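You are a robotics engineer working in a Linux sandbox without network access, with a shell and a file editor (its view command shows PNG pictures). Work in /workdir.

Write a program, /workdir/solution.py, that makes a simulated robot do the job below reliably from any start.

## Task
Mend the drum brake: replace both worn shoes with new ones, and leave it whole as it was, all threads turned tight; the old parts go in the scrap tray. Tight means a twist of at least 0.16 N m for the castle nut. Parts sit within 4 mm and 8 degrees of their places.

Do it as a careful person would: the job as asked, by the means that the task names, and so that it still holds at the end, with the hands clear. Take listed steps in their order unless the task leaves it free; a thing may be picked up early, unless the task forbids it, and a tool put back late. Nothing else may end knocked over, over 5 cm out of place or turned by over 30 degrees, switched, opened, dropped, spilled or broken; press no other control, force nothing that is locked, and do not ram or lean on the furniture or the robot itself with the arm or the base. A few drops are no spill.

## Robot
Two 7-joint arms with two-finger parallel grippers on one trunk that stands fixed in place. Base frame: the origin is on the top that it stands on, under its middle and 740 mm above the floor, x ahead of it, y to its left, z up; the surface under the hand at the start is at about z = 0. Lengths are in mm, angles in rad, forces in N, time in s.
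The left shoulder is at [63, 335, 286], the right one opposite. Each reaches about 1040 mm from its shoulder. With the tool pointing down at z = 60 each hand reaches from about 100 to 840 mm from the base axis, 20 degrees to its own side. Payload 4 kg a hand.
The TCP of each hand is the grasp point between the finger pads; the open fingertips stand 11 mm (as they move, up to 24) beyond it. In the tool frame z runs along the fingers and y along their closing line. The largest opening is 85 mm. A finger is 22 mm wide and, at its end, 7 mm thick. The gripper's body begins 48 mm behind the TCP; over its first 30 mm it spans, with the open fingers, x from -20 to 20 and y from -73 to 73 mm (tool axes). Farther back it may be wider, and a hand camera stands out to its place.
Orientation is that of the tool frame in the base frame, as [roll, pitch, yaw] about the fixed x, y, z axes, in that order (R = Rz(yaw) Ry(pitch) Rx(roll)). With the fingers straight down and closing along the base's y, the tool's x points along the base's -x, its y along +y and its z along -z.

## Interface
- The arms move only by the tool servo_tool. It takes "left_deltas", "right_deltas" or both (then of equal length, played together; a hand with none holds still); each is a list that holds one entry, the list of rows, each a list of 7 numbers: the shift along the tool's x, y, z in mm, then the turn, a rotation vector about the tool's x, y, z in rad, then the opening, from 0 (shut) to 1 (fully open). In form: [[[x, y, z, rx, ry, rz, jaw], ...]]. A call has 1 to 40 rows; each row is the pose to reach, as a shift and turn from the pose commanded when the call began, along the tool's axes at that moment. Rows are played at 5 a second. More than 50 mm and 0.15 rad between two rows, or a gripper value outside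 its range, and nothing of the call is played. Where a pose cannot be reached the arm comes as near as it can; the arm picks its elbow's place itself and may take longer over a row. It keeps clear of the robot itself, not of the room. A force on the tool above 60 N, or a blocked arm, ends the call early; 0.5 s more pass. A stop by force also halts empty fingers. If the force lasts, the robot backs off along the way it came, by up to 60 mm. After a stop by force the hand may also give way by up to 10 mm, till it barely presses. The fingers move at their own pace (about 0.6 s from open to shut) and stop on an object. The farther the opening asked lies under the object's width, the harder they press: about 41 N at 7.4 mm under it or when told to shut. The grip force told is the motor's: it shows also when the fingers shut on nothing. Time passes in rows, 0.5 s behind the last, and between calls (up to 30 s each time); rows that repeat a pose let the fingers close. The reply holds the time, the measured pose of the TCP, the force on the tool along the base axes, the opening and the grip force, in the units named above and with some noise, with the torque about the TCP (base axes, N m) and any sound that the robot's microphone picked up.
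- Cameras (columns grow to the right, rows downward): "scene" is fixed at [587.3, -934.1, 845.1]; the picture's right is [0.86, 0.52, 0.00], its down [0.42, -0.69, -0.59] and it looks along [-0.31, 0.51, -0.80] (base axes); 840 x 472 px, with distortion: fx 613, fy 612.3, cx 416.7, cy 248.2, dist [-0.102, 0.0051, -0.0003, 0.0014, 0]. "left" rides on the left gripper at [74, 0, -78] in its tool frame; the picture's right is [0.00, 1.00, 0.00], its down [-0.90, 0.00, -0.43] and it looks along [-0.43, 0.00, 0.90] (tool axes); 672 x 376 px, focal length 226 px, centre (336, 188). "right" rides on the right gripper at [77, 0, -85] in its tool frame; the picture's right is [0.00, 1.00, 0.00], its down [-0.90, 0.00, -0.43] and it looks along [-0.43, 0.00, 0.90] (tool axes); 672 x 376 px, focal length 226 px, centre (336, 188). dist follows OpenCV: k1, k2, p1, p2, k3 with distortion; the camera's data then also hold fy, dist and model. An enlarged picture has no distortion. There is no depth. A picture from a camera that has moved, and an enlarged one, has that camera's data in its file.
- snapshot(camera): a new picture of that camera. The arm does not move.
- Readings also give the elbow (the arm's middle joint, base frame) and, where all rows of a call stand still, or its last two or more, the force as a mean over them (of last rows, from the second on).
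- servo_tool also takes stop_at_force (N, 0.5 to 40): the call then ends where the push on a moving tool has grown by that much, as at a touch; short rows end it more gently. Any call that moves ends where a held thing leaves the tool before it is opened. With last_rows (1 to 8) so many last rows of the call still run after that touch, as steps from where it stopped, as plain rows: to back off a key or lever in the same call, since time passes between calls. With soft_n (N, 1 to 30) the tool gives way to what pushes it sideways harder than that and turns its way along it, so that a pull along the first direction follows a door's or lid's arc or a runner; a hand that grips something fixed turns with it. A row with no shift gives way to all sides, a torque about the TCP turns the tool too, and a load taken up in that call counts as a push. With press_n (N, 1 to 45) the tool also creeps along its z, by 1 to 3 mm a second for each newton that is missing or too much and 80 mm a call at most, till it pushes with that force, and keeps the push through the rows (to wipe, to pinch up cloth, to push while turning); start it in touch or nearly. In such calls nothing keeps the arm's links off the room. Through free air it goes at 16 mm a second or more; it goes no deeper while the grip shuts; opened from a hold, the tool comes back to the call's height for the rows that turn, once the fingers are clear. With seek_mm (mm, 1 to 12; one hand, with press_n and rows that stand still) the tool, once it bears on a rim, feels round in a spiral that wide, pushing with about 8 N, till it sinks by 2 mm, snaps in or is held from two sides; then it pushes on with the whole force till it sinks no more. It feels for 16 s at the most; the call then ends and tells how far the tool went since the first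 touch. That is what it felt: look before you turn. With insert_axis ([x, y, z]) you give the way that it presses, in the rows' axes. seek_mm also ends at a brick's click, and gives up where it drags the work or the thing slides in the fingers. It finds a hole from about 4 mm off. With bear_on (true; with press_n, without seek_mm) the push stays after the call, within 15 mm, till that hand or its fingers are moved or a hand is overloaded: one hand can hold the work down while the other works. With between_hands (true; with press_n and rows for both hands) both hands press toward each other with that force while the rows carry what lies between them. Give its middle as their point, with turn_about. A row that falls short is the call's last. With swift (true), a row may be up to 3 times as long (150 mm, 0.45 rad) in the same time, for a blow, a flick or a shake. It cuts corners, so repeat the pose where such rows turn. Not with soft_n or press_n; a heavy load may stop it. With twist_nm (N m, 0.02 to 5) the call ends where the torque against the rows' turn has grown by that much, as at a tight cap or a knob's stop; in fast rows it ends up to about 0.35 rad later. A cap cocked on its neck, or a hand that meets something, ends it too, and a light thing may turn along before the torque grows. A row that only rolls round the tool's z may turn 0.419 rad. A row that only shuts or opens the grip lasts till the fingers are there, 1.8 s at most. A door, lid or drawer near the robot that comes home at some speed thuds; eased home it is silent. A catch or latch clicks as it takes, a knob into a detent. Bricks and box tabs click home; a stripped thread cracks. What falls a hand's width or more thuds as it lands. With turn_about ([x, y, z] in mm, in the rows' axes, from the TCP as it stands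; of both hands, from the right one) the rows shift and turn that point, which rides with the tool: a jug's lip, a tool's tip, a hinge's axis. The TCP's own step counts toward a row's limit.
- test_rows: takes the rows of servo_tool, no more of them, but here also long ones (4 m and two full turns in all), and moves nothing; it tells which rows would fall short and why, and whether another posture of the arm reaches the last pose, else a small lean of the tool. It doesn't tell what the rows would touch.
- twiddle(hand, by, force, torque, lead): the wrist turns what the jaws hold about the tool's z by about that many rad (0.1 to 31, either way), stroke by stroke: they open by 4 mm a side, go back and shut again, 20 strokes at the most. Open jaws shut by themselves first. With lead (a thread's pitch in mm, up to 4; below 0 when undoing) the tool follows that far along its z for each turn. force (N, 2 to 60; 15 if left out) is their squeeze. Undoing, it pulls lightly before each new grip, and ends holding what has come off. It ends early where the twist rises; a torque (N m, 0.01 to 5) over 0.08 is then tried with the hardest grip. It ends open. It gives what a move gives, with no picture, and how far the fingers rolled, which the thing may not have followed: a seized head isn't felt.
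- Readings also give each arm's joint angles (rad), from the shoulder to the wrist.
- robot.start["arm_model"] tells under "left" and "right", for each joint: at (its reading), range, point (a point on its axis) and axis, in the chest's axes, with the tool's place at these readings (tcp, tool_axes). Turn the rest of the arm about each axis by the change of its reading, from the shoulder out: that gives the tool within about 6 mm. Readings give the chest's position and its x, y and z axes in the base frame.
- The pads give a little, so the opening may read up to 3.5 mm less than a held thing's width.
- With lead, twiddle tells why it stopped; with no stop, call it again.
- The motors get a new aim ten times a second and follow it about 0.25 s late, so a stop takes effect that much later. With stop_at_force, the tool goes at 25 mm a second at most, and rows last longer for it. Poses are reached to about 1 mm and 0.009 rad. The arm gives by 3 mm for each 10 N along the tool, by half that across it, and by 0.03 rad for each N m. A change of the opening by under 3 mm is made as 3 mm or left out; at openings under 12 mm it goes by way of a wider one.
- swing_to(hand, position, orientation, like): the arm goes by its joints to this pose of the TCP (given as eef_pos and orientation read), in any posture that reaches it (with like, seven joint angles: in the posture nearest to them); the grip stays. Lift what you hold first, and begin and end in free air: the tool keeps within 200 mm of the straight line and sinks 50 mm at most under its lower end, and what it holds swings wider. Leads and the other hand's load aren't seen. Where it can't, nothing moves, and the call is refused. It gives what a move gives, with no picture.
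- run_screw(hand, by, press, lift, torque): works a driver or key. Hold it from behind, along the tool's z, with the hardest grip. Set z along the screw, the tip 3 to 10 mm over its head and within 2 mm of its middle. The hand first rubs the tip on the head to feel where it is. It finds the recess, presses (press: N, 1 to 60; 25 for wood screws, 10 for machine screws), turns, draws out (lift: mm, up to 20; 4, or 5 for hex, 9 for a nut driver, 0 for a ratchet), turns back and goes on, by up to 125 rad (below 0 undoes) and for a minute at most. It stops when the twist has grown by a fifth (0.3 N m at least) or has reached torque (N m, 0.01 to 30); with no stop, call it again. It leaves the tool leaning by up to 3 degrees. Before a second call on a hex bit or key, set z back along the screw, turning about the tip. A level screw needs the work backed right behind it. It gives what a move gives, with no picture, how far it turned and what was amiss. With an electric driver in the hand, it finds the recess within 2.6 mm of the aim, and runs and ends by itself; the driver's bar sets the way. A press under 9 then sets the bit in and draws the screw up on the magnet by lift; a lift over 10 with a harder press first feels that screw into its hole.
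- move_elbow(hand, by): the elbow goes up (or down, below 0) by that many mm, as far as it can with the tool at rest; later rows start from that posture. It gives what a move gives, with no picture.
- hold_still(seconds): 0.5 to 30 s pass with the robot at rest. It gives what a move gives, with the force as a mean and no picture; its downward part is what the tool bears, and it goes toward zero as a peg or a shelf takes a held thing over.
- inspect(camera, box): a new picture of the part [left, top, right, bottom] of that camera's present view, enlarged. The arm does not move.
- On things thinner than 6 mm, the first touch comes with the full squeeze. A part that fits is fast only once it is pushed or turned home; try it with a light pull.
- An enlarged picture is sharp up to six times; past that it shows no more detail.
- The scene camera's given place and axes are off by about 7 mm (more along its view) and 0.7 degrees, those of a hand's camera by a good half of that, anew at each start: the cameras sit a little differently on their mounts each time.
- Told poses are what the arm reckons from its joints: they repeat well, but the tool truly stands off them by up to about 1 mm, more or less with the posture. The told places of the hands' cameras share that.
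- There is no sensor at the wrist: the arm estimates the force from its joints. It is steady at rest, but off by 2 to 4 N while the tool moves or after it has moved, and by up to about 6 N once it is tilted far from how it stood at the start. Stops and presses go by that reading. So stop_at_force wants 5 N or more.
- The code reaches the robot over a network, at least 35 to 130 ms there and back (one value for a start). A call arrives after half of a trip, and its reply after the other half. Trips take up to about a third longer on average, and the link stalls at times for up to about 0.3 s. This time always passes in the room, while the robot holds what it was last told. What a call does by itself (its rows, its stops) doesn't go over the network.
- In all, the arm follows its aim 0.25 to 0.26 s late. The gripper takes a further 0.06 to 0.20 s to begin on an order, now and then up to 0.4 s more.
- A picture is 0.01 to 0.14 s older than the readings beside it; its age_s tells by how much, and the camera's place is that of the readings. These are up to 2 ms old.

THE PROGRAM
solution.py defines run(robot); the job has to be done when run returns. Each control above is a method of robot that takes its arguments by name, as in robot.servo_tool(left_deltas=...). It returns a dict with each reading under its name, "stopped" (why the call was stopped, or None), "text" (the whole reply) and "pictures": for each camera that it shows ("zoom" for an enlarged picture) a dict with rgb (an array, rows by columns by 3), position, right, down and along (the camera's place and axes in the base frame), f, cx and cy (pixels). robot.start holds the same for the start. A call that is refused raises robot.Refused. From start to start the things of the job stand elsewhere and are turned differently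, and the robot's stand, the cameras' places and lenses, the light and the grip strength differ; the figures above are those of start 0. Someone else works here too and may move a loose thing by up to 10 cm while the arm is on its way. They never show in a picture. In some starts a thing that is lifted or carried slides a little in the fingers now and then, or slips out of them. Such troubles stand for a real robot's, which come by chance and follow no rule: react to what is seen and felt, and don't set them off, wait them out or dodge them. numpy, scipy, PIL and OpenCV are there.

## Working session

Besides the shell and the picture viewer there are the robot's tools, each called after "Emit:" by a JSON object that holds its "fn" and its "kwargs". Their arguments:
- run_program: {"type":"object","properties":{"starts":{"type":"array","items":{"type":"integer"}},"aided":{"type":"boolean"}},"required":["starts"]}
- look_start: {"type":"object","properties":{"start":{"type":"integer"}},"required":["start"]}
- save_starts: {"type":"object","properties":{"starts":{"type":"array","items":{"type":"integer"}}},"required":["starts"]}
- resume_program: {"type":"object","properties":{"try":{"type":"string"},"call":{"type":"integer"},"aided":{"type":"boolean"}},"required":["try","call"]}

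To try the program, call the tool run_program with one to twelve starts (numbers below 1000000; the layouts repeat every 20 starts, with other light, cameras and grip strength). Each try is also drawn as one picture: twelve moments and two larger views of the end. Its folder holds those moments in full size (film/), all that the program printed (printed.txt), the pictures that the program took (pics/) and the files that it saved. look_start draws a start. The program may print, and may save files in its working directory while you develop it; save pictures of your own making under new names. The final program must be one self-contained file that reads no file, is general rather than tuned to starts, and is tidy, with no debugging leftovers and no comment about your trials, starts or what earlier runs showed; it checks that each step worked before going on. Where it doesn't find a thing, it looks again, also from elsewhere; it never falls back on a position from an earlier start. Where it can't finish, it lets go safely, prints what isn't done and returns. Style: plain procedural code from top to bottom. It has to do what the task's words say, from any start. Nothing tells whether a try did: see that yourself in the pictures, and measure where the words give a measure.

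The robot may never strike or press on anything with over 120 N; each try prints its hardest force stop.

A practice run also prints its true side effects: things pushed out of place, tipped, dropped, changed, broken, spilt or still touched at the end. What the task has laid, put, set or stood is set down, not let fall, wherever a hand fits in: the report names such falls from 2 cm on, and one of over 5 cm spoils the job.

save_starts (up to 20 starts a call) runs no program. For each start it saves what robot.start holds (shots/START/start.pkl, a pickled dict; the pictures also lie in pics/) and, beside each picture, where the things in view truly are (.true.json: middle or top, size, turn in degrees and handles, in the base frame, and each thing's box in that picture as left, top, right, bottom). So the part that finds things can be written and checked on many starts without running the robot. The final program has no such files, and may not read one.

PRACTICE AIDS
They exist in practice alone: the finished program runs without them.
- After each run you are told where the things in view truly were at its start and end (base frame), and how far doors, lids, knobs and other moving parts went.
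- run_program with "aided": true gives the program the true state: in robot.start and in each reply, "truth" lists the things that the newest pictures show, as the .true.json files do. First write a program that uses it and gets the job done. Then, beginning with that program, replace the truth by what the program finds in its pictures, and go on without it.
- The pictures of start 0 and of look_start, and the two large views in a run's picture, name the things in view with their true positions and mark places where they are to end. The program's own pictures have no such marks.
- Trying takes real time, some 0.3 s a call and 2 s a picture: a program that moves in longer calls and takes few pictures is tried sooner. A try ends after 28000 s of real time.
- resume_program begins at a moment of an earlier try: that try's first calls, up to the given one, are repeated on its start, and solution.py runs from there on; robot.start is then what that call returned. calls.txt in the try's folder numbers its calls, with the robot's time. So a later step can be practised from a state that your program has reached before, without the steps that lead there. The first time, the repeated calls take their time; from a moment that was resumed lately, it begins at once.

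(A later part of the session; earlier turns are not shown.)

Emit:
{"fn": "run_program", "kwargs": {"starts": [40,41,42,46,54,44], "aided": true}}

```text
start 40: the program ran to its end; ended at 1095 s after 305 calls; force stops 0; side effects: none; picture: runs/023_start40/film.png
truly, at the start (base frame, mm): new brake shoe middle [514.0, -534.0, 14.0], turned -74.0 degrees; new brake shoe middle [381.0, -604.0, 14.0], turned 57.0 degrees; brake drum middle [297.0, -396.0, 74.0], turned -45.0 degrees; thick brass washer middle [297.0, -396.0, 104.0], turned -45.0 degrees; castle nut middle [297.0, -396.0, 114.0], turned -45.0 degrees; scrap tray top [159.0, -138.0, 4.0], turned -45.0 degrees; leaflet middle [519.0, -146.0, 133.0], turned -41.0 degrees
truly, at the end (base frame, mm): new brake shoe middle [274.0, -373.0, 59.0], turned 135.0 degrees; new brake shoe middle [322.0, -419.0, 59.0], turned -44.0 degrees; brake drum middle [297.0, -395.0, 74.0], turned -45.0 degrees; thick brass washer middle [298.0, -396.0, 104.0], turned -45.0 degrees; castle nut middle [297.0, -396.0, 115.0], turned 132.0 degrees; worn shoe middle [127.0, -105.0, 18.0], turned -45.0 degrees; worn shoe middle [191.0, -169.0, 18.0], turned 135.0 degrees; scrap tray top [159.0, -138.0, 4.0], turned -45.0 degrees; leaflet middle [525.0, -137.0, 133.0], turned -39.0 degrees; scrap tray middle [159.0, -138.0, 18.0], turned -45.0 degrees
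The brake is mended.

start 41: the program ran to its end; ended at 1455 s after 417 calls; force stops 0; side effects: none; picture: runs/023_start41/film.png
truly, at the start (base frame, mm): new brake shoe middle [454.0, -645.0, 14.0], turned 134.0 degrees; new brake shoe middle [538.0, -549.0, 14.0], turned -129.0 degrees; brake drum middle [368.0, -467.0, 74.0], turned -45.0 degrees; thick brass washer middle [368.0, -467.0, 104.0], turned -45.0 degrees; castle nut middle [368.0, -467.0, 114.0], turned -45.0 degrees; scrap tray top [230.0, -209.0, 4.0], turned -45.0 degrees; scrap tray middle [230.0, -209.0, 18.0], turned -45.0 degrees
truly, at the end (base frame, mm): new brake shoe middle [454.0, -645.0, 14.0], turned 134.0 degrees; green return spring middle [572.0, -672.0, 6.0], turned -60.0 degrees; new brake shoe middle [538.0, -549.0, 14.0], turned -129.0 degrees; green return spring middle [562.0, -442.0, 6.0], turned -30.0 degrees; brake drum middle [440.0, -275.0, 27.0], turned -24.0 degrees; thick brass washer middle [488.0, -394.0, 3.0], turned -29.0 degrees; castle nut middle [272.0, -563.0, 8.0], turned 90.0 degrees; worn shoe middle [391.0, -490.0, 59.0], turned -45.0 degrees; worn shoe middle [264.0, -249.0, 18.0], turned 136.0 degrees; scrap tray top [230.0, -209.0, 4.0], turned -45.0 degrees; scrap tray middle [230.0, -209.0, 18.0], turned -45.0 degrees; leaflet middle [653.0, -310.0, 133.0], turned -60.0 degrees
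Stopped: the first worn shoe was not found. Not done: lay the worn shoes in the scrap tray; fit the new shoes and the springs; put back the drum and the washer; turn the nut tight.

start 42: the program ran to its end; ended at 462 s after 102 calls; force stops 0; side effects: none; picture: runs/023_start42/film.png
truly, at the start (base frame, mm): new brake shoe middle [272.0, -531.0, 14.0], turned 80.0 degrees; new brake shoe middle [433.0, -507.0, 14.0], turned 26.0 degrees; brake drum middle [297.0, -396.0, 74.0], turned -45.0 degrees; thick brass washer middle [297.0, -396.0, 104.0], turned -45.0 degrees; castle nut middle [297.0, -396.0, 114.0], turned -45.0 degrees; scrap tray top [159.0, -138.0, 4.0], turned -45.0 degrees; leaflet middle [495.0, -94.0, 133.0], turned -48.0 degrees
truly, at the end (base frame, mm): new brake shoe middle [272.0, -531.0, 14.0], turned 80.0 degrees; green return spring middle [292.0, -415.0, 52.0], turned -23.0 degrees; new brake shoe middle [433.0, -507.0, 14.0], turned 26.0 degrees; green return spring middle [318.0, -375.0, 66.0], turned -45.0 degrees; brake drum middle [550.0, -432.0, 27.0], turned -54.0 degrees; thick brass washer middle [453.0, -360.0, 3.0], turned -30.0 degrees; castle nut middle [394.0, -300.0, 8.0], turned 150.0 degrees; worn shoe middle [321.0, -419.0, 59.0], turned -45.0 degrees; worn shoe middle [273.0, -373.0, 59.0], turned 135.0 degrees; scrap tray top [159.0, -138.0, 4.0], turned -45.0 degrees; leaflet middle [495.0, -94.0, 133.0], turned -48.0 degrees; scrap tray middle [159.0, -138.0, 18.0], turned -45.0 degrees
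Stopped: there is no way to grip the first spring. Not done: unhook the springs; lay the worn shoes in the scrap tray; fit the new shoes and the springs; put back the drum and the washer; turn the nut tight.

start 46: the program ran to its end; ended at 414 s after 81 calls; force stops 0; side effects: none; picture: runs/023_start46/film.png
truly, at the start (base frame, mm): new brake shoe middle [284.0, -545.0, 14.0], turned 26.0 degrees; new brake shoe middle [456.0, -394.0, 14.0], turned -144.0 degrees; brake drum middle [262.0, -361.0, 74.0], turned -45.0 degrees; thick brass washer middle [262.0, -361.0, 104.0], turned -45.0 degrees; castle nut middle [262.0, -361.0, 114.0], turned -45.0 degrees; scrap tray top [124.0, -103.0, 4.0], turned -45.0 degrees; leaflet middle [553.0, -177.0, 133.0], turned -39.0 degrees
truly, at the end (base frame, mm): new brake shoe middle [284.0, -545.0, 14.0], turned 26.0 degrees; new brake shoe middle [456.0, -394.0, 14.0], turned -144.0 degrees; brake drum middle [261.0, -361.0, 74.0], turned -44.0 degrees; thick brass washer middle [323.0, -192.0, 3.0], turned 0.0 degrees; castle nut middle [358.0, -265.0, 8.0], turned -30.0 degrees; scrap tray top [124.0, -103.0, 4.0], turned -45.0 degrees; leaflet middle [553.0, -177.0, 133.0], turned -39.0 degrees; scrap tray middle [124.0, -103.0, 18.0], turned -45.0 degrees; cork friction disc middle [622.0, -629.0, 28.0], turned -22.0 degrees
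Stopped: there is no way to grip the drum. Not done: take off the nut, the washer and the drum; unhook the springs; lay the worn shoes in the scrap tray; fit the new shoes and the springs; put back the drum and the washer; turn the nut tight.

start 54: the program ran to its end; ended at 911 s after 280 calls; force stops 0; side effects: none; picture: runs/023_start54/film.png
truly, at the start (base frame, mm): new brake shoe middle [521.0, -630.0, 14.0], turned 124.0 degrees; new brake shoe middle [307.0, -601.0, 14.0], turned -159.0 degrees; brake drum middle [368.0, -467.0, 74.0], turned -45.0 degrees; thick brass washer middle [368.0, -467.0, 104.0], turned -45.0 degrees; castle nut middle [368.0, -467.0, 114.0], turned -45.0 degrees; scrap tray top [230.0, -209.0, 4.0], turned -45.0 degrees; leaflet middle [622.0, -243.0, 133.0], turned -48.0 degrees; scrap tray middle [230.0, -209.0, 18.0], turned -45.0 degrees
truly, at the end (base frame, mm): new brake shoe middle [392.0, -491.0, 59.0], turned -44.0 degrees; green return spring middle [347.0, -489.0, 66.0], turned -45.0 degrees; new brake shoe middle [345.0, -444.0, 59.0], turned 135.0 degrees; green return spring middle [390.0, -446.0, 66.0], turned -44.0 degrees; brake drum middle [531.0, -494.0, 35.0], turned -29.0 degrees; thick brass washer middle [464.0, -371.0, 3.0], turned -30.0 degrees; castle nut middle [464.0, -564.0, 8.0], turned 120.0 degrees; worn shoe middle [199.0, -177.0, 18.0], turned -45.0 degrees; worn shoe middle [262.0, -240.0, 18.0], turned 135.0 degrees; scrap tray top [230.0, -209.0, 4.0], turned -45.0 degrees; leaflet middle [622.0, -243.0, 133.0], turned -48.0 degrees; cork friction disc middle [728.0, -735.0, 28.0], turned -22.0 degrees; cork friction disc middle [622.0, -841.0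, 28.0], turned -36.0 degrees; scrap tray middle [230.0, -209.0, 18.0], turned -45.0 degrees
Stopped: there is no way to grip the drum. Not done: put back the drum and the washer; turn the nut tight.

start 44: the program ran to its end; ended at 1221 s after 347 calls; force stops 2, the hardest at 60 N; side effects: none; picture: runs/023_start44/film.png
truly, at the start (base frame, mm): new brake shoe middle [354.0, -598.0, 14.0], turned 43.0 degrees; new brake shoe middle [525.0, -620.0, 14.0], turned -36.0 degrees; brake drum middle [297.0, -396.0, 74.0], turned -45.0 degrees; thick brass washer middle [297.0, -396.0, 104.0], turned -45.0 degrees; castle nut middle [297.0, -396.0, 114.0], turned -45.0 degrees; leaflet middle [519.0, -265.0, 133.0], turned -26.0 degrees; cork friction disc middle [658.0, -665.0, 28.0], turned -22.0 degrees
truly, at the end (base frame, mm): new brake shoe middle [354.0, -598.0, 14.0], turned 43.0 degrees; green return spring middle [430.0, -723.0, 6.0], turned -60.0 degrees; new brake shoe middle [525.0, -620.0, 14.0], turned -36.0 degrees; green return spring middle [490.0, -394.0, 6.0], turned 0.0 degrees; brake drum middle [442.0, -504.0, 27.0], turned -54.0 degrees; thick brass washer middle [563.0, -480.0, 3.0], turned -60.0 degrees; castle nut middle [249.0, -540.0, 8.0], turned 90.0 degrees; worn shoe middle [319.0, -419.0, 59.0], turned -46.0 degrees; worn shoe middle [189.0, -159.0, 18.0], turned 135.0 degrees; scrap tray top [159.0, -138.0, 4.0], turned -45.0 degrees; leaflet middle [533.0, -189.0, 133.0], turned -44.0 degrees; scrap tray middle [159.0, -138.0, 18.0], turned -45.0 degrees
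Stopped: there is no way to grip the first worn shoe. Not done: lay the worn shoes in the scrap tray; fit the new shoes and the springs; put back the drum and the washer; turn the nut tight.
```

```bash
cd /workdir; ls runs/023_start40 | head -8; cut -c1-210 runs/023_start40/log.txt
```

```text
calls.txt
film
film.png
log.txt
pics
printed.txt
s021.pkl
s043.pkl
 21   35 calibrate 0.81 [ 297.7 -395.3    0. ] y45.3 t0.0 [-1.7  0.1 -4.5]
 21   35 survey tray [ 159.7 -138.2   -0. ] y135.2 t0.0 first new shoe [ 506.1 -500.9    0. ] y-73.3 t0.0 second new shoe [ 365.7 -631.9    0. ] y57.6 t0.0
 21   35 plan nut to [ 393.7 -491.3    0. ] y60.0 t0.0 G [-0. -0. 26.] [ 0.  0. -1.]  post [292.   0.] [374.  -4.] tight 3.2 3.5 5s
 24   62   glance nut True [ 297.5 -395.5  107. ] y75.4 t0.0 q 0.95 0.95 0.96 0.95 v9  TRUE d[0.5 0.5 0.6] y-45.0 t0
 28  145     twiddle -31 [296.9, -395.0, 136.2] w 36.0 M [-0.31, 0.0, -0.18] None ['fingers rolled: -15.359', 'strokes: 6']
 29  219     twiddle -31 [296.9, -395.0, 139.3] w 36.0 M [-0.16, 0.05, -0.06] None ['fingers rolled: -14.312', 'strokes: 6']
 29  219     elbow [188.0, -693.9, 455.0] [ -69.   67. -111.  135.   60.   87.  176.]
 30  270     twiddle -31 [297.1, -395.9, 146.1] w 24.0 M [-0.15, 0.18, -0.12] it has come off its thread and is still held ['fingers rolled: -9.425', 'strokes: 4']
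 34  282   take nut True w 24.0 z 163
 37  288   grip [ 1.1 -0.1 -0. ] [-0.  -0.   0.6] q 0.86 0.87 0.85 v10 w 24.0  TRUE d[-0.4  1.2 -1. ] y120.0 t1
 39  293   bring -0.6 F [0.9 1.6 2.5]
 43  298   glance nut True [ 394.  -491.1    0. ] y59.6 t0.0 q 0.88 0.88 0.85 0.86 v11  TRUE d[ 0.   0.9 -0.4] y119.0 t0
 43  298 plan washer to [ 345.7 -251.3   -0.3] y90.0 t0.0 G [ 0. -0. 25.] [-0.  0. -1.]  post [288. -14.] [300.  -0.] tight 4.1 4.8 4s
 45  308   glance washer True [ 297.5 -395.3  101. ] y45.3 t0.0 q 0.88 0.88 0.83 0.81 v12  TRUE d[0.5 0.7 0.1] y-45.0 t0
 50  320   take washer True w 29.6 z 163
 53  326   grip [ 0.3 -0.1 -0. ] [ 0. -0.  0.] q 0.87 0.93 0.93 v13 w 29.6  TRUE d[-0.4  0.7  0.3] y-1.0 t0
 55  331   bring 0.6 F [0.9 0.9 1.2]
 59  337   glance washer True [ 346.6 -251.3   -0.3] y90.0 t0.0 q 0.89 0.89 0.91 0.90 v14  TRUE d[-0.4  0.7 -0.2] y0.0 t0
 59  337 plan drum to [ 465.7 -299.3   -0.5] y120.0 t0.0 G [-0. -0. 61.] [ 0.  0. -1.]  post [279.  -5.] [415.  -4.] tight 0.1 0.0 0s
 61  342   glance drum True [ 297.8 -395.    47. ] y99.4 t0.0 q 0.90 0.90 0.91 0.91 v15  TRUE d[0.8 1.  0.2] y-45.0 t0
 67  357   take drum True w 39.6 z 173
 70  364   grip [ 0.4  0.2 -0. ] [-0. -0. -0.] q 0.79 0.80 0.81 v16 w 39.6  TRUE d[0.7 1.1 1.5] y-25.0 t1
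 73  370   bring 1.6 F [ 3.1 -1.  -2.1]
 77  376   glance drum False [ 465.7 -299.3   -0.5] y120.0 t0.0 q 0.60 0.61 0.86 0.86 v17  TRUE d[-0.3  0.7 -0.3] y-24.0 t0
 86  396     fits [ 466.7 -299.     0.5] y48.3 t0.2 1.25 | [ 466.6 -298.9    1.1] y43.0 t0.2 0.95 | [ 466.6 -298.9    1. ] y-12.4 t0.1 0.83 |
 90  423   HUNT drum [ 466. -299.   27.] True [ 466.6 -298.7    1.1] y120.4 t0.3 .31 0.32 0.84 0.84 v23 21s  TRUE d[0.5 1.3 1.3] y-24.0 t0
 93  429 inside q 0.82 0.74 0.84 0.73 v24 [-0.2, -0.3, 0.2] [0.5, -0.3, 0.2] [-0.2, 0.2, 0.0] [-0.6, 0.3, -0.0]
 93  429 plan first spring to [ 249.7 -563.3    5.4] y120.0 t0.0 G [-15.   6.  22.] [ 0.24 -0.25 -0.94]  post [318.   1.] [392.  -7.] tight 5.1 2.6 3s
 95  436   glance first spring True [ 276.2 -416.4   66. ] y135.4 t0.0 q 0.69 0.69 0.82 0.80 v25  TRUE d[0.2 0.6 0. ] y-45.0 t0
101  451   take first spring True w 12.0 z 147
104  456   grip [ 1.1  0.2 -0.3] [ 0.4 -0.   1.5] q 0.25 0.59 0.57 0.61 v26 w 12.0  TRUE d[ 0.5  1.9 -0.5] y-59.0 t9
106  461   bring 0.2 F [ 2.1 -2.1  1.1]
110  468   glance first spring True [ 249.3 -564.5    5.4] y119.9 t0.0 q 0.84 0.84 0.84 0.83 v27  TRUE d[ 0.3  0.5 -0.6] y-60.0 t0
110  468 plan second spring to [ 477.7 -431.3    5.4] y0.0 t0.0 G [15.  6. 22.] [-0.24 -0.25 -0.94]  post [395. -40.] [519.  11.] tight 3.6 2.6 3s
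112  476   glance second spring True [ 318.5 -373.9   66. ] y-44.4 t0.0 q 0.72 0.72 0.80 0.77 v28  TRUE d[0.5 1.1 0. ] y-45.0 t0
118  490   take second spring True w 12.0 z 149
121  496   grip [ 2.1  0.1 -1.7] [-0.2  0.9 -1. ] q 0.39 0.62 0.69 0.72 v29 w 12.0  TRUE d[-1.5  0.4 -1.5] y-2.0 t11
123  502   bring -0.5 F [ 2.8 -1.2  1.4]
127  508   glance second spring True [ 479.5 -429.5    5.4] y0.1 t0.0 q 0.84 0.84 0.86 0.86 v30  TRUE d[ 0.5  1.5 -0.6] y0.0 t0
127  508 plan first worn shoe to [ 215.4 -193.7    4. ] y135.2 t0.0 G [ 54. -19.  35.] [ 0.06  0.3  -0.95]  post [308.  26.] [322. -15.] tight 1.7 0.1 1s
129  513   glance first worn shoe True [ 298.1 -394.8   45. ] y135.8 t0.0 q 0.83 0.83 0.85 0.84 v31  TRUE d[ 0.   0.7 -0.3] y135.0 t0
134  525   take first worn shoe True w 10.0 z 110
137  532   glance tray False [ 159.7 -138.2   -0. ] y135.2 t0.0 q 0.53 0.52 0.73 0.73 v32  TRUE d[ 0.7 -0.2 -0.8] y-45.0 t0
146  552     fits [ 158.6 -136.9   -1.4] y135.3 t1.5 1.40 | [ 160.  -143.1   -3. ] y45.2 t4.0 0.00 | [ 149.4 -141.4   -5.6] y136.7 t16.3 0.00 |
150  572   HUNT tray [ 160. -138.   17.] True [ 159.  -137.3    1. ] y135.4 t0.1 .19 0.19 0.71 0.71 v38 14s  TRUE d[-0.1  0.7  0.3] y-45.0 t0
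150  572 replan [ 214.8 -192.6    5.1] y135.4 t0.1
152  578   grip [ 0.4 -0.4 -0.6] [ 2.2 -0.4  2.1] q 0.66 0.68 0.78 v39 w 10.0  TRUE d[-0.8  0.1  0.1] y138.0 t2
154  583   bring -1.7 F [ 1.6 -1.1  1.8]
158  589   glance first worn shoe True [ 215.3 -192.2    5.1] y134.9 t0.1 q 0.74 0.74 0.86 0.85 v40  TRUE d[0.6 0.7 0.7] y135.0 t0
158  589 plan second worn shoe to [103.1 -82.    4.9] y-44.6 t0.1 G [57. -5. 35.] [-0.06 -0.3  -0.95]  post [370.  42.] [306. -25.] tight 1.7 0.1 1s
161  597   glance second worn shoe True [ 297.3 -395.1   45. ] y-44.8 t0.0 q 0.82 0.83 0.84 0.83 v41  TRUE d[ 0.1  0.1 -0.3] y-45.0 t0
166  609   take second worn shoe True w 10.4 z 110
169  618   glance tray True [ 159.5 -136.6    1. ] y135.3 t0.1 q 0.60 0.60 0.60 0.60 v42  TRUE d[0.5 1.4 0.3] y-45.0 t0
171  621   grip [0.4 0.5 0.3] [-3.2  0.8 -1.5] q 0.52 0.43 0.76 v43 w 10.4  TRUE d[-0.9  0.3  0.5] y-48.0 t3
173  626   bring -1.1 F [ 0.4 -0.6  0.4]
177  633   glance second worn shoe True [103.1 -81.3   4.9] y-45.1 t0.1 q 0.73 0.74 0.84 0.84 v44  TRUE d[-0.3 -0.2  0.6] y-45.0 t0
177  633 plan first new shoe to [ 298.  -395.2   45. ] y135.5 t0.0 G [57.  3. 35.] [-0.08  0.4  -0.91]  post [ 456. -112.] [285.  41.] tight 1.8 0.2 1s
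180  643   glance first new shoe True [ 504.4 -501.6    0. ] y-73.4 t0.0 q 0.87 0.87 0.89 0.89 v45  TRUE d[-0.1  0.1 -0.3] y-74.0 t0
185  656   take first new shoe True w 10.4 z 75
188  665   grip [-0.5 -0.4  0.7] [ 2.2 -0.1  0.2] q 0.52 0.58 0.86 v46 w 10.4  TRUE d[0.1 0.7 0.3] y136.0 t2
190  669   bring 0.5 F [ 2.5 -1.2 -0.2]
194  676   glance first new shoe True [ 298.1 -395.2   45. ] y135.4 t0.0 q 0.91 0.91 0.91 0.90 v47  TRUE d[ 0.3  0.5 -0.3] y135.0 t0
194  676 plan second new shoe to [ 297.7 -395.    45. ] y-44.7 t0.0 G [57.  3. 35.] [-0.08  0.4  -0.91]  post [541.  13.] [307. -78.] tight 1.8 0.2 2s
196  683   glance second new shoe True [ 364.5 -631.5    0. ] y57.6 t0.0 q 0.82 0.82 0.88 0.89 v48  TRUE d[ 1.6  0.8 -0.3] y57.0 t0
201  696   take second new shoe True w 10.4 z 75
204  701   grip [ 1.2 -0.4  0.3] [3.4 0.4 1.5] q 0.50 0.52 0.75 v49 w 10.4  TRUE d[0.3 0.5 0.1] y-42.0 t3
206  706   bring 0.5 F [0.9 1.6 2.2]
210  712   glance second new shoe True [ 297.7 -394.8   45. ] y-44.7 t0.0 q 0.90 0.90 0.92 0.92 v50  TRUE d[ 0.5  0.5 -0.3] y-45.0 t0
212  715   glance first new shoe True [ 297.9 -395.3   45. ] y135.4 t0.0 q 0.90 0.90 0.91 0.91 v51  TRUE d[ 0.   0.4 -0.3] y135.0 t0
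212  715 plan first spring to [ 276.6 -416.6   66. ] y135.5 t9.0 G [-14.   0.  23.] [ 0.31  0.   -0.95]  post [412.  -7.] [341.  -6.] tight 3.8 4.3 3s
214  724   glance first spring True [ 249.1 -564.3    5.4] y119.9 t0.0 q 0.89 0.89 0.90 0.89 v52  TRUE d[ 0.1  0.7 -0.6] y-60.0 t0
219  736   take first spring True w 11.6 z 69
222  742   grip [ 0.6 -0.1  0.3] [-0.2  0.3  0.6] q 0.21 0.54 0.59 0.65 v53 w 11.6  TRUE d[-0.4  0.7 -0.5] y-44.0 t8
225  749   bring 0.5 F [ 0.2  0.4 10.8]
229  756   glance first spring True [ 277.4 -417.7   66. ] y135.5 t0.0 q 0.83 0.83 0.83 0.83 v54  TRUE d[0.4 0.3 0. ] y-45.0 t0
229  756 plan second spring to [ 319.  -373.6   66. ] y-44.5 t9.0 G [16. -0. 23.] [-0.31  0.   -0.95]  post [542.  11.] [395. -33.] tight 3.8 3.0 3s
231  764   glance second spring True [ 479.4 -429.9    5.4] y0.0 t0.0 q 0.91 0.91 0.92 0.91 v55  TRUE d[ 0.4  1.1 -0.6] y0.0 t0
236  777   take second spring True w 11.6 z 68
239  782   grip [ 1.2  0.  -0.4] [ 0.2 -0.1  0.5] q 0.29 0.64 0.70 0.67 v56 w 11.6  TRUE d[-0.8  1.1 -0.7] y-44.0 t9
242  790   bring 0.4 F [ 1.9 -0.4  0. ]
246  796   glance second spring True [ 320.  -373.9   66. ] y-44.1 t0.0 q 0.84 0.85 0.88 0.88 v57  TRUE d[-0.   1.1  0. ] y-44.0 t0
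248  799   glance first spring True [ 277.7 -417.3   66. ] y135.4 t0.0 q 0.84 0.84 0.86 0.86 v58  TRUE d[0.7 0.7 0. ] y-45.0 t0
250  802   glance first new shoe True [ 298.6 -396.1   45. ] y135.0 t0.0 q 0.89 0.89 0.90 0.90 v59  TRUE d[ 0.9  0.8 -0.3] y135.0 t0
252  806   glance second new shoe True [ 298.3 -395.5   45. ] y-43.8 t0.0 q 0.91 0.91 0.93 0.92 v60  TRUE d[ 0.5  0.2 -0.3] y-44.0 t0
252  806 plan drum to [ 297.7 -395.3   47. ] y99.3 t0.0 G [-0. -0. 61.] [ 0.  0. -1.]  post [415.  -4.] [279.  -5.] tight 0.1 0.0 0s
254  811   glance drum True [ 466.8 -299.     1.1] y120.3 t0.3 q 0.89 0.89 0.90 0.89 v61  TRUE d[0.7 1.  1.3] y-24.0 t0
259  823   take drum True w 39.6 z 101
262  830   grip [ 0.4  0.2 -0. ] [ 0. -0.  0.] q 0.75 0.77 0.77 v62 w 39.6  TRUE d[0.1 0.6 1.5] y-45.0 t1
265  837   bring 0.5 F [ 1.4  0.4 -2.2]
269  843   glance drum True [ 297.8 -394.8   47. ] y99.2 t0.0 q 0.92 0.92 0.89 0.89 v63  TRUE d[0.8 0.2 0.2] y-45.0 t0
269  843 plan washer to [ 297.7 -395.3  101. ] y45.3 t0.0 G [ 0. -0. 25.] [-0.  0. -1.]  post [301.  -0.] [288. -14.] tight 4.8 4.1 2s
271  850   glance washer True [ 346.9 -251.4   -0.3] y90.0 t0.0 q 0.89 0.88 0.90 0.89 v64  TRUE d[-0.1  0.6 -0.2] y0.0 t0
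276  862   take washer True w 29.6 z 64
279  868   grip [ 0.9  0.  -0. ] [-0.  0.  0.] q 0.92 0.95 0.93 v65 w 29.6  TRUE d[-0.   1.2 -0.5] y-45.0 t0
281  873   bring -0.5 F [1.  1.2 1.3]
285  879   glance washer True [ 298.3 -395.1  101. ] y45.3 t0.0 q 0.90 0.91 0.84 0.87 v66  TRUE d[0.3 0.9 0.1] y-45.0 t0
285  879 plan nut to [ 297.7 -395.3  118. ] y75.0 t0.0 G [-0. -0. 26.] [ 0.  0. -1.]  post [374.  -5.] [298.   0.] tight 3.5 0.4 0s
287  884   glance nut True [ 394.2 -491.4    0. ] y59.6 t0.0 q 0.87 0.88 0.86 0.87 v67  TRUE d[ 0.2  0.6 -0.4] y119.0 t0
292  897   take nut True w 24.0 z 66
295  903   grip [ 0.4  0.3 -0. ] [ 0.  -0.   0.1] q 0.81 0.83 0.82 v68 w 24.0  TRUE d[ 0.3  0.4 -0.3] y135.0 t0
297  906   bring -1.7 F [0.9 0.8 4.4]
298  974     twiddle 31 [297.0, -395.6, 138.3] w 36.0 M [-0.07, 0.14, -0.18] None ['fingers rolled: 16.581', 'strokes: 6']
299 1034     twiddle 31 [297.2, -396.0, 135.5] w 36.0 M [-0.01, 0.23, -0.15] None ['fingers rolled: 12.566', 'strokes: 5']
300 1088     twiddle 31 [297.2, -395.3, 134.0] w 36.0 M [-0.24, -0.1, -0.15] the twist at the wrist rose to the torque asked for ['fingers rolled: 8.308', 'strokes: 5']
304 1093   glance nut True [ 297.3 -395.5  108.4] y-47.3 t0.0 q 0.94 0.94 0.95 0.96 v69  TRUE d[0.3 0.5 1. ] y132.0 t0
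```

```bash
cd /workdir; cut -c1-230 runs/023_start46/log.txt; echo; cut -c1-230 runs/023_start42/log.txt | tail -22
```

```text
 21   36 calibrate 0.75 [ 261.2 -360.5    0. ] y44.9 t0.0 [-3.6  0.6  0.7]
 21   36 survey tray [ 124.7 -102.4    0. ] y135.1 t0.0 first new shoe [ 482.9 -374.3    0. ] y-143.7 t0.0 second new shoe [ 253.3 -559.8    0. ] y26.5 t0.0
 21   36 plan nut to [ 357.2 -264.5    0. ] y90.0 t0.0 G [-0. -0. 26.] [ 0.  0. -1.]  post [256.  -7.] [308. -12.] tight 3.2 3.5 5s
 24   63   glance nut True [ 261.3 -360.6  107. ] y74.9 t0.0 q 0.90 0.91 0.91 0.90 v9  TRUE d[-0.7  0.4  0.6] y-45.0 t0
 28  146     twiddle -31 [261.4, -360.3, 136.6] w 35.9 M [-0.01, 0.04, 0.1] None ['fingers rolled: -15.359', 'strokes: 6']
 29  215     twiddle -31 [261.3, -360.9, 140.0] w 35.9 M [0.04, -0.09, 0.05] None ['fingers rolled: -12.566', 'strokes: 5']
 30  284     twiddle -31 [261.4, -361.1, 147.0] w 23.9 M [-0.08, -0.17, 0.16] it has come off its thread and is still held ['fingers rolled: -12.566', 'strokes: 5']
 32  287   take nut True w 23.9 z 165
 35  294   grip [ 1.   0.1 -1.2] [ 1.1  0.8 -0.2] q 0.72 0.81 0.80 v10 w 23.9  TRUE d[-1.7 -0.  -0.9] y-30.0 t1
 37  298   bring -0.2 F [ 0.2 -0.8  0.7]
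 41  304   glance nut True [ 357.3 -264.9    0. ] y90.1 t0.0 q 0.85 0.85 0.84 0.85 v11  TRUE d[-0.7  0.1 -0.4] y-30.0 t0
 41  304 plan washer to [ 321.2 -192.5   -0.3] y90.0 t0.0 G [ 0. -0. 25.] [-0.  0. -1.]  post [252.  -7.] [299.   2.] tight 4.1 4.8 4s
 43  313   glance washer True [ 261.1 -360.6  101. ] y44.9 t0.0 q 0.89 0.90 0.82 0.75 v12  TRUE d[-0.9  0.4  0.1] y-45.0 t0
 48  326   take washer True w 29.6 z 164
 51  332   grip [ 0.7 -0.1 -1.7] [-0.1  1.8  0. ] q 0.80 0.89 0.90 v13 w 29.6  TRUE d[-1.6 -0.9 -1.2] y0.0 t0
 53  337   bring -1.1 F [1.1 0.1 0.1]
 57  343   glance washer True [ 322.2 -192.3   -0.3] y90.0 t0.0 q 0.87 0.87 0.90 0.90 v14  TRUE d[-0.8 -0.3 -0.2] y0.0 t0
 57  343 plan drum to [ 417.2 -528.5   -0.5] y90.0 t0.0 G [-1. -2. 60.] [ 0.04  0.13 -0.99]  post [280.   2.] [460.  13.] tight 0.3 0.0 0s
 59  348   glance drum True [ 261.3 -360.7   47. ] y98.9 t0.0 q 0.80 0.80 0.80 0.80 v15  TRUE d[-0.7  0.3  0.2] y-45.0 t0
 64  361     ! stopped in row 18 (right hand): the held thing left the tool; the commanded pose is now th [] [263.3, -360.9, 159.7]
 65  363   take drum False w 0.0 z 172
 67  366   glance drum False [ 261.3 -360.4  112. ] y98.7 t0.1 q 0.11 0.11 0.18 0.18 v16  TRUE d[ 0.2  0.6 65.2] y-44.0 t0
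 76  386     fits [ 308.5 -336.7  107.9] y161.3 t173.9 1.03 | [ 297.9 -397.   108.6] y121.0 t171.2 1.01 | [ 297.8 -397.2  109.5] y176.2 t171.4 1.01 |
 80  408   HUNT drum [ 261. -360.  139.] True [ 309.9 -336.1  110.6] y95.6 t175.8 .34 0.36 0.23 0.24 v22 17s  TRUE d[49.7 26.7  9.5] y-44.0 t0
 80  408 plan drum NONE 96 0s
 80  408 plan drum NONE 96 0s
 80  408 plan drum NONE 96 0s
 80  408 plan drum NONE 576 0s

 53  326   grip [-0.2  0.2  0. ] [-0.  0.  0.] q 0.80 0.75 0.79 v13 w 29.6  TRUE d[-0.3  0.4  0.3] y-30.0 t0
 55  331   bring 0.4 F [-0.9 -0.1  0.9]
 59  337   glance washer True [ 452.7 -360.2   -0.3] y60.0 t0.0 q 0.89 0.89 0.87 0.88 v14  TRUE d[-0.3 -0.2 -0.2] y-30.0 t0
 59  337 plan drum to [ 549.1 -432.1   -0.5] y90.0 t0.0 G [-0. -0. 61.] [ 0.  0. -1.]  post [279.  10.] [507.  -3.] tight 0.1 0.0 0s
 61  342   glance drum True [ 297.1 -395.9   47. ] y98.9 t0.0 q 0.88 0.89 0.90 0.90 v15  TRUE d[0.1 0.1 0.2] y-45.0 t0
 67  357   take drum True w 39.6 z 173
 70  365   grip [ 0.5  0.3 -0. ] [-0.   0.  -0.1] q 0.83 0.83 0.82 v16 w 39.6  TRUE d[ 0.5 -0.   1.1] y-54.0 t0
 73  371   bring 1.5 F [-1.2  0.1 -2.1]
 77  377   glance drum True [ 550.  -432.3   -0.5] y90.0 t0.0 q 0.77 0.79 0.87 0.90 v17  TRUE d[-0.  -0.3 -0.3] y-54.0 t0
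 79  382 inside q 0.81 0.77 0.80 0.77 v18 [-0.3, 0.1, -0.1] [0.5, -0.1, 0.2] [-0.3, -0.0, -0.2] [-0.5, -0.0, -0.0]
 79  382 plan first spring to [ 333.1 -204.1    5.4] y-150.0 t0.0 G [-13.   6.  22.] [ 0.24 -0.25 -0.94]  post [316.   1.] [390.   4.] tight 4.9 2.6 2s
 81  388   glance first spring True [ 275.7 -417.1   66. ] y135.0 t0.0 q 0.77 0.78 0.83 0.80 v19  TRUE d[-0.3 -0.1  0. ] y-45.0 t0
 86  401     ! stopped in row 20 (right hand): the held thing left the tool; the commanded pose is now th [] [280.7, -430.7, 147.1]
 86  401   take first spring False w 0.0 z 147
 88  405   glance first spring False [ 275.9 -417.3  124.7] y134.9 t15.1 q 0.03 0.03 0.03 0.03 v20  TRUE d[-16.1  -2.3  72.7] y-23.0 t0
 96  425     elbow [184.9, -684.2, 476.9] [ -68.   64. -110.  120.   57.   93.   56.]
 97  425     fits [ 292.4 -414.8   51.4] y157.1 t3.5 1.24 | [ 289.5 -414.2   51.8] y158.9 t76.6 0.94 | [ 289.4 -414.    51.7] y-21.4 t105.1 0.92 |
101  448   HUNT first spring [ 276. -417.  125.] True [ 292.8 -415.1   52.5] y157.4 t3.6 .10 0.12 0.77 0.76 v26 16s  TRUE d[ 0.8 -0.1  0.5] y-23.0 t0
101  448 plan first spring NONE 480 1s
101  448 plan first spring NONE 480 3s
101  448 plan first spring NONE 480 3s
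101  448 plan first spring NONE 0 0s
```

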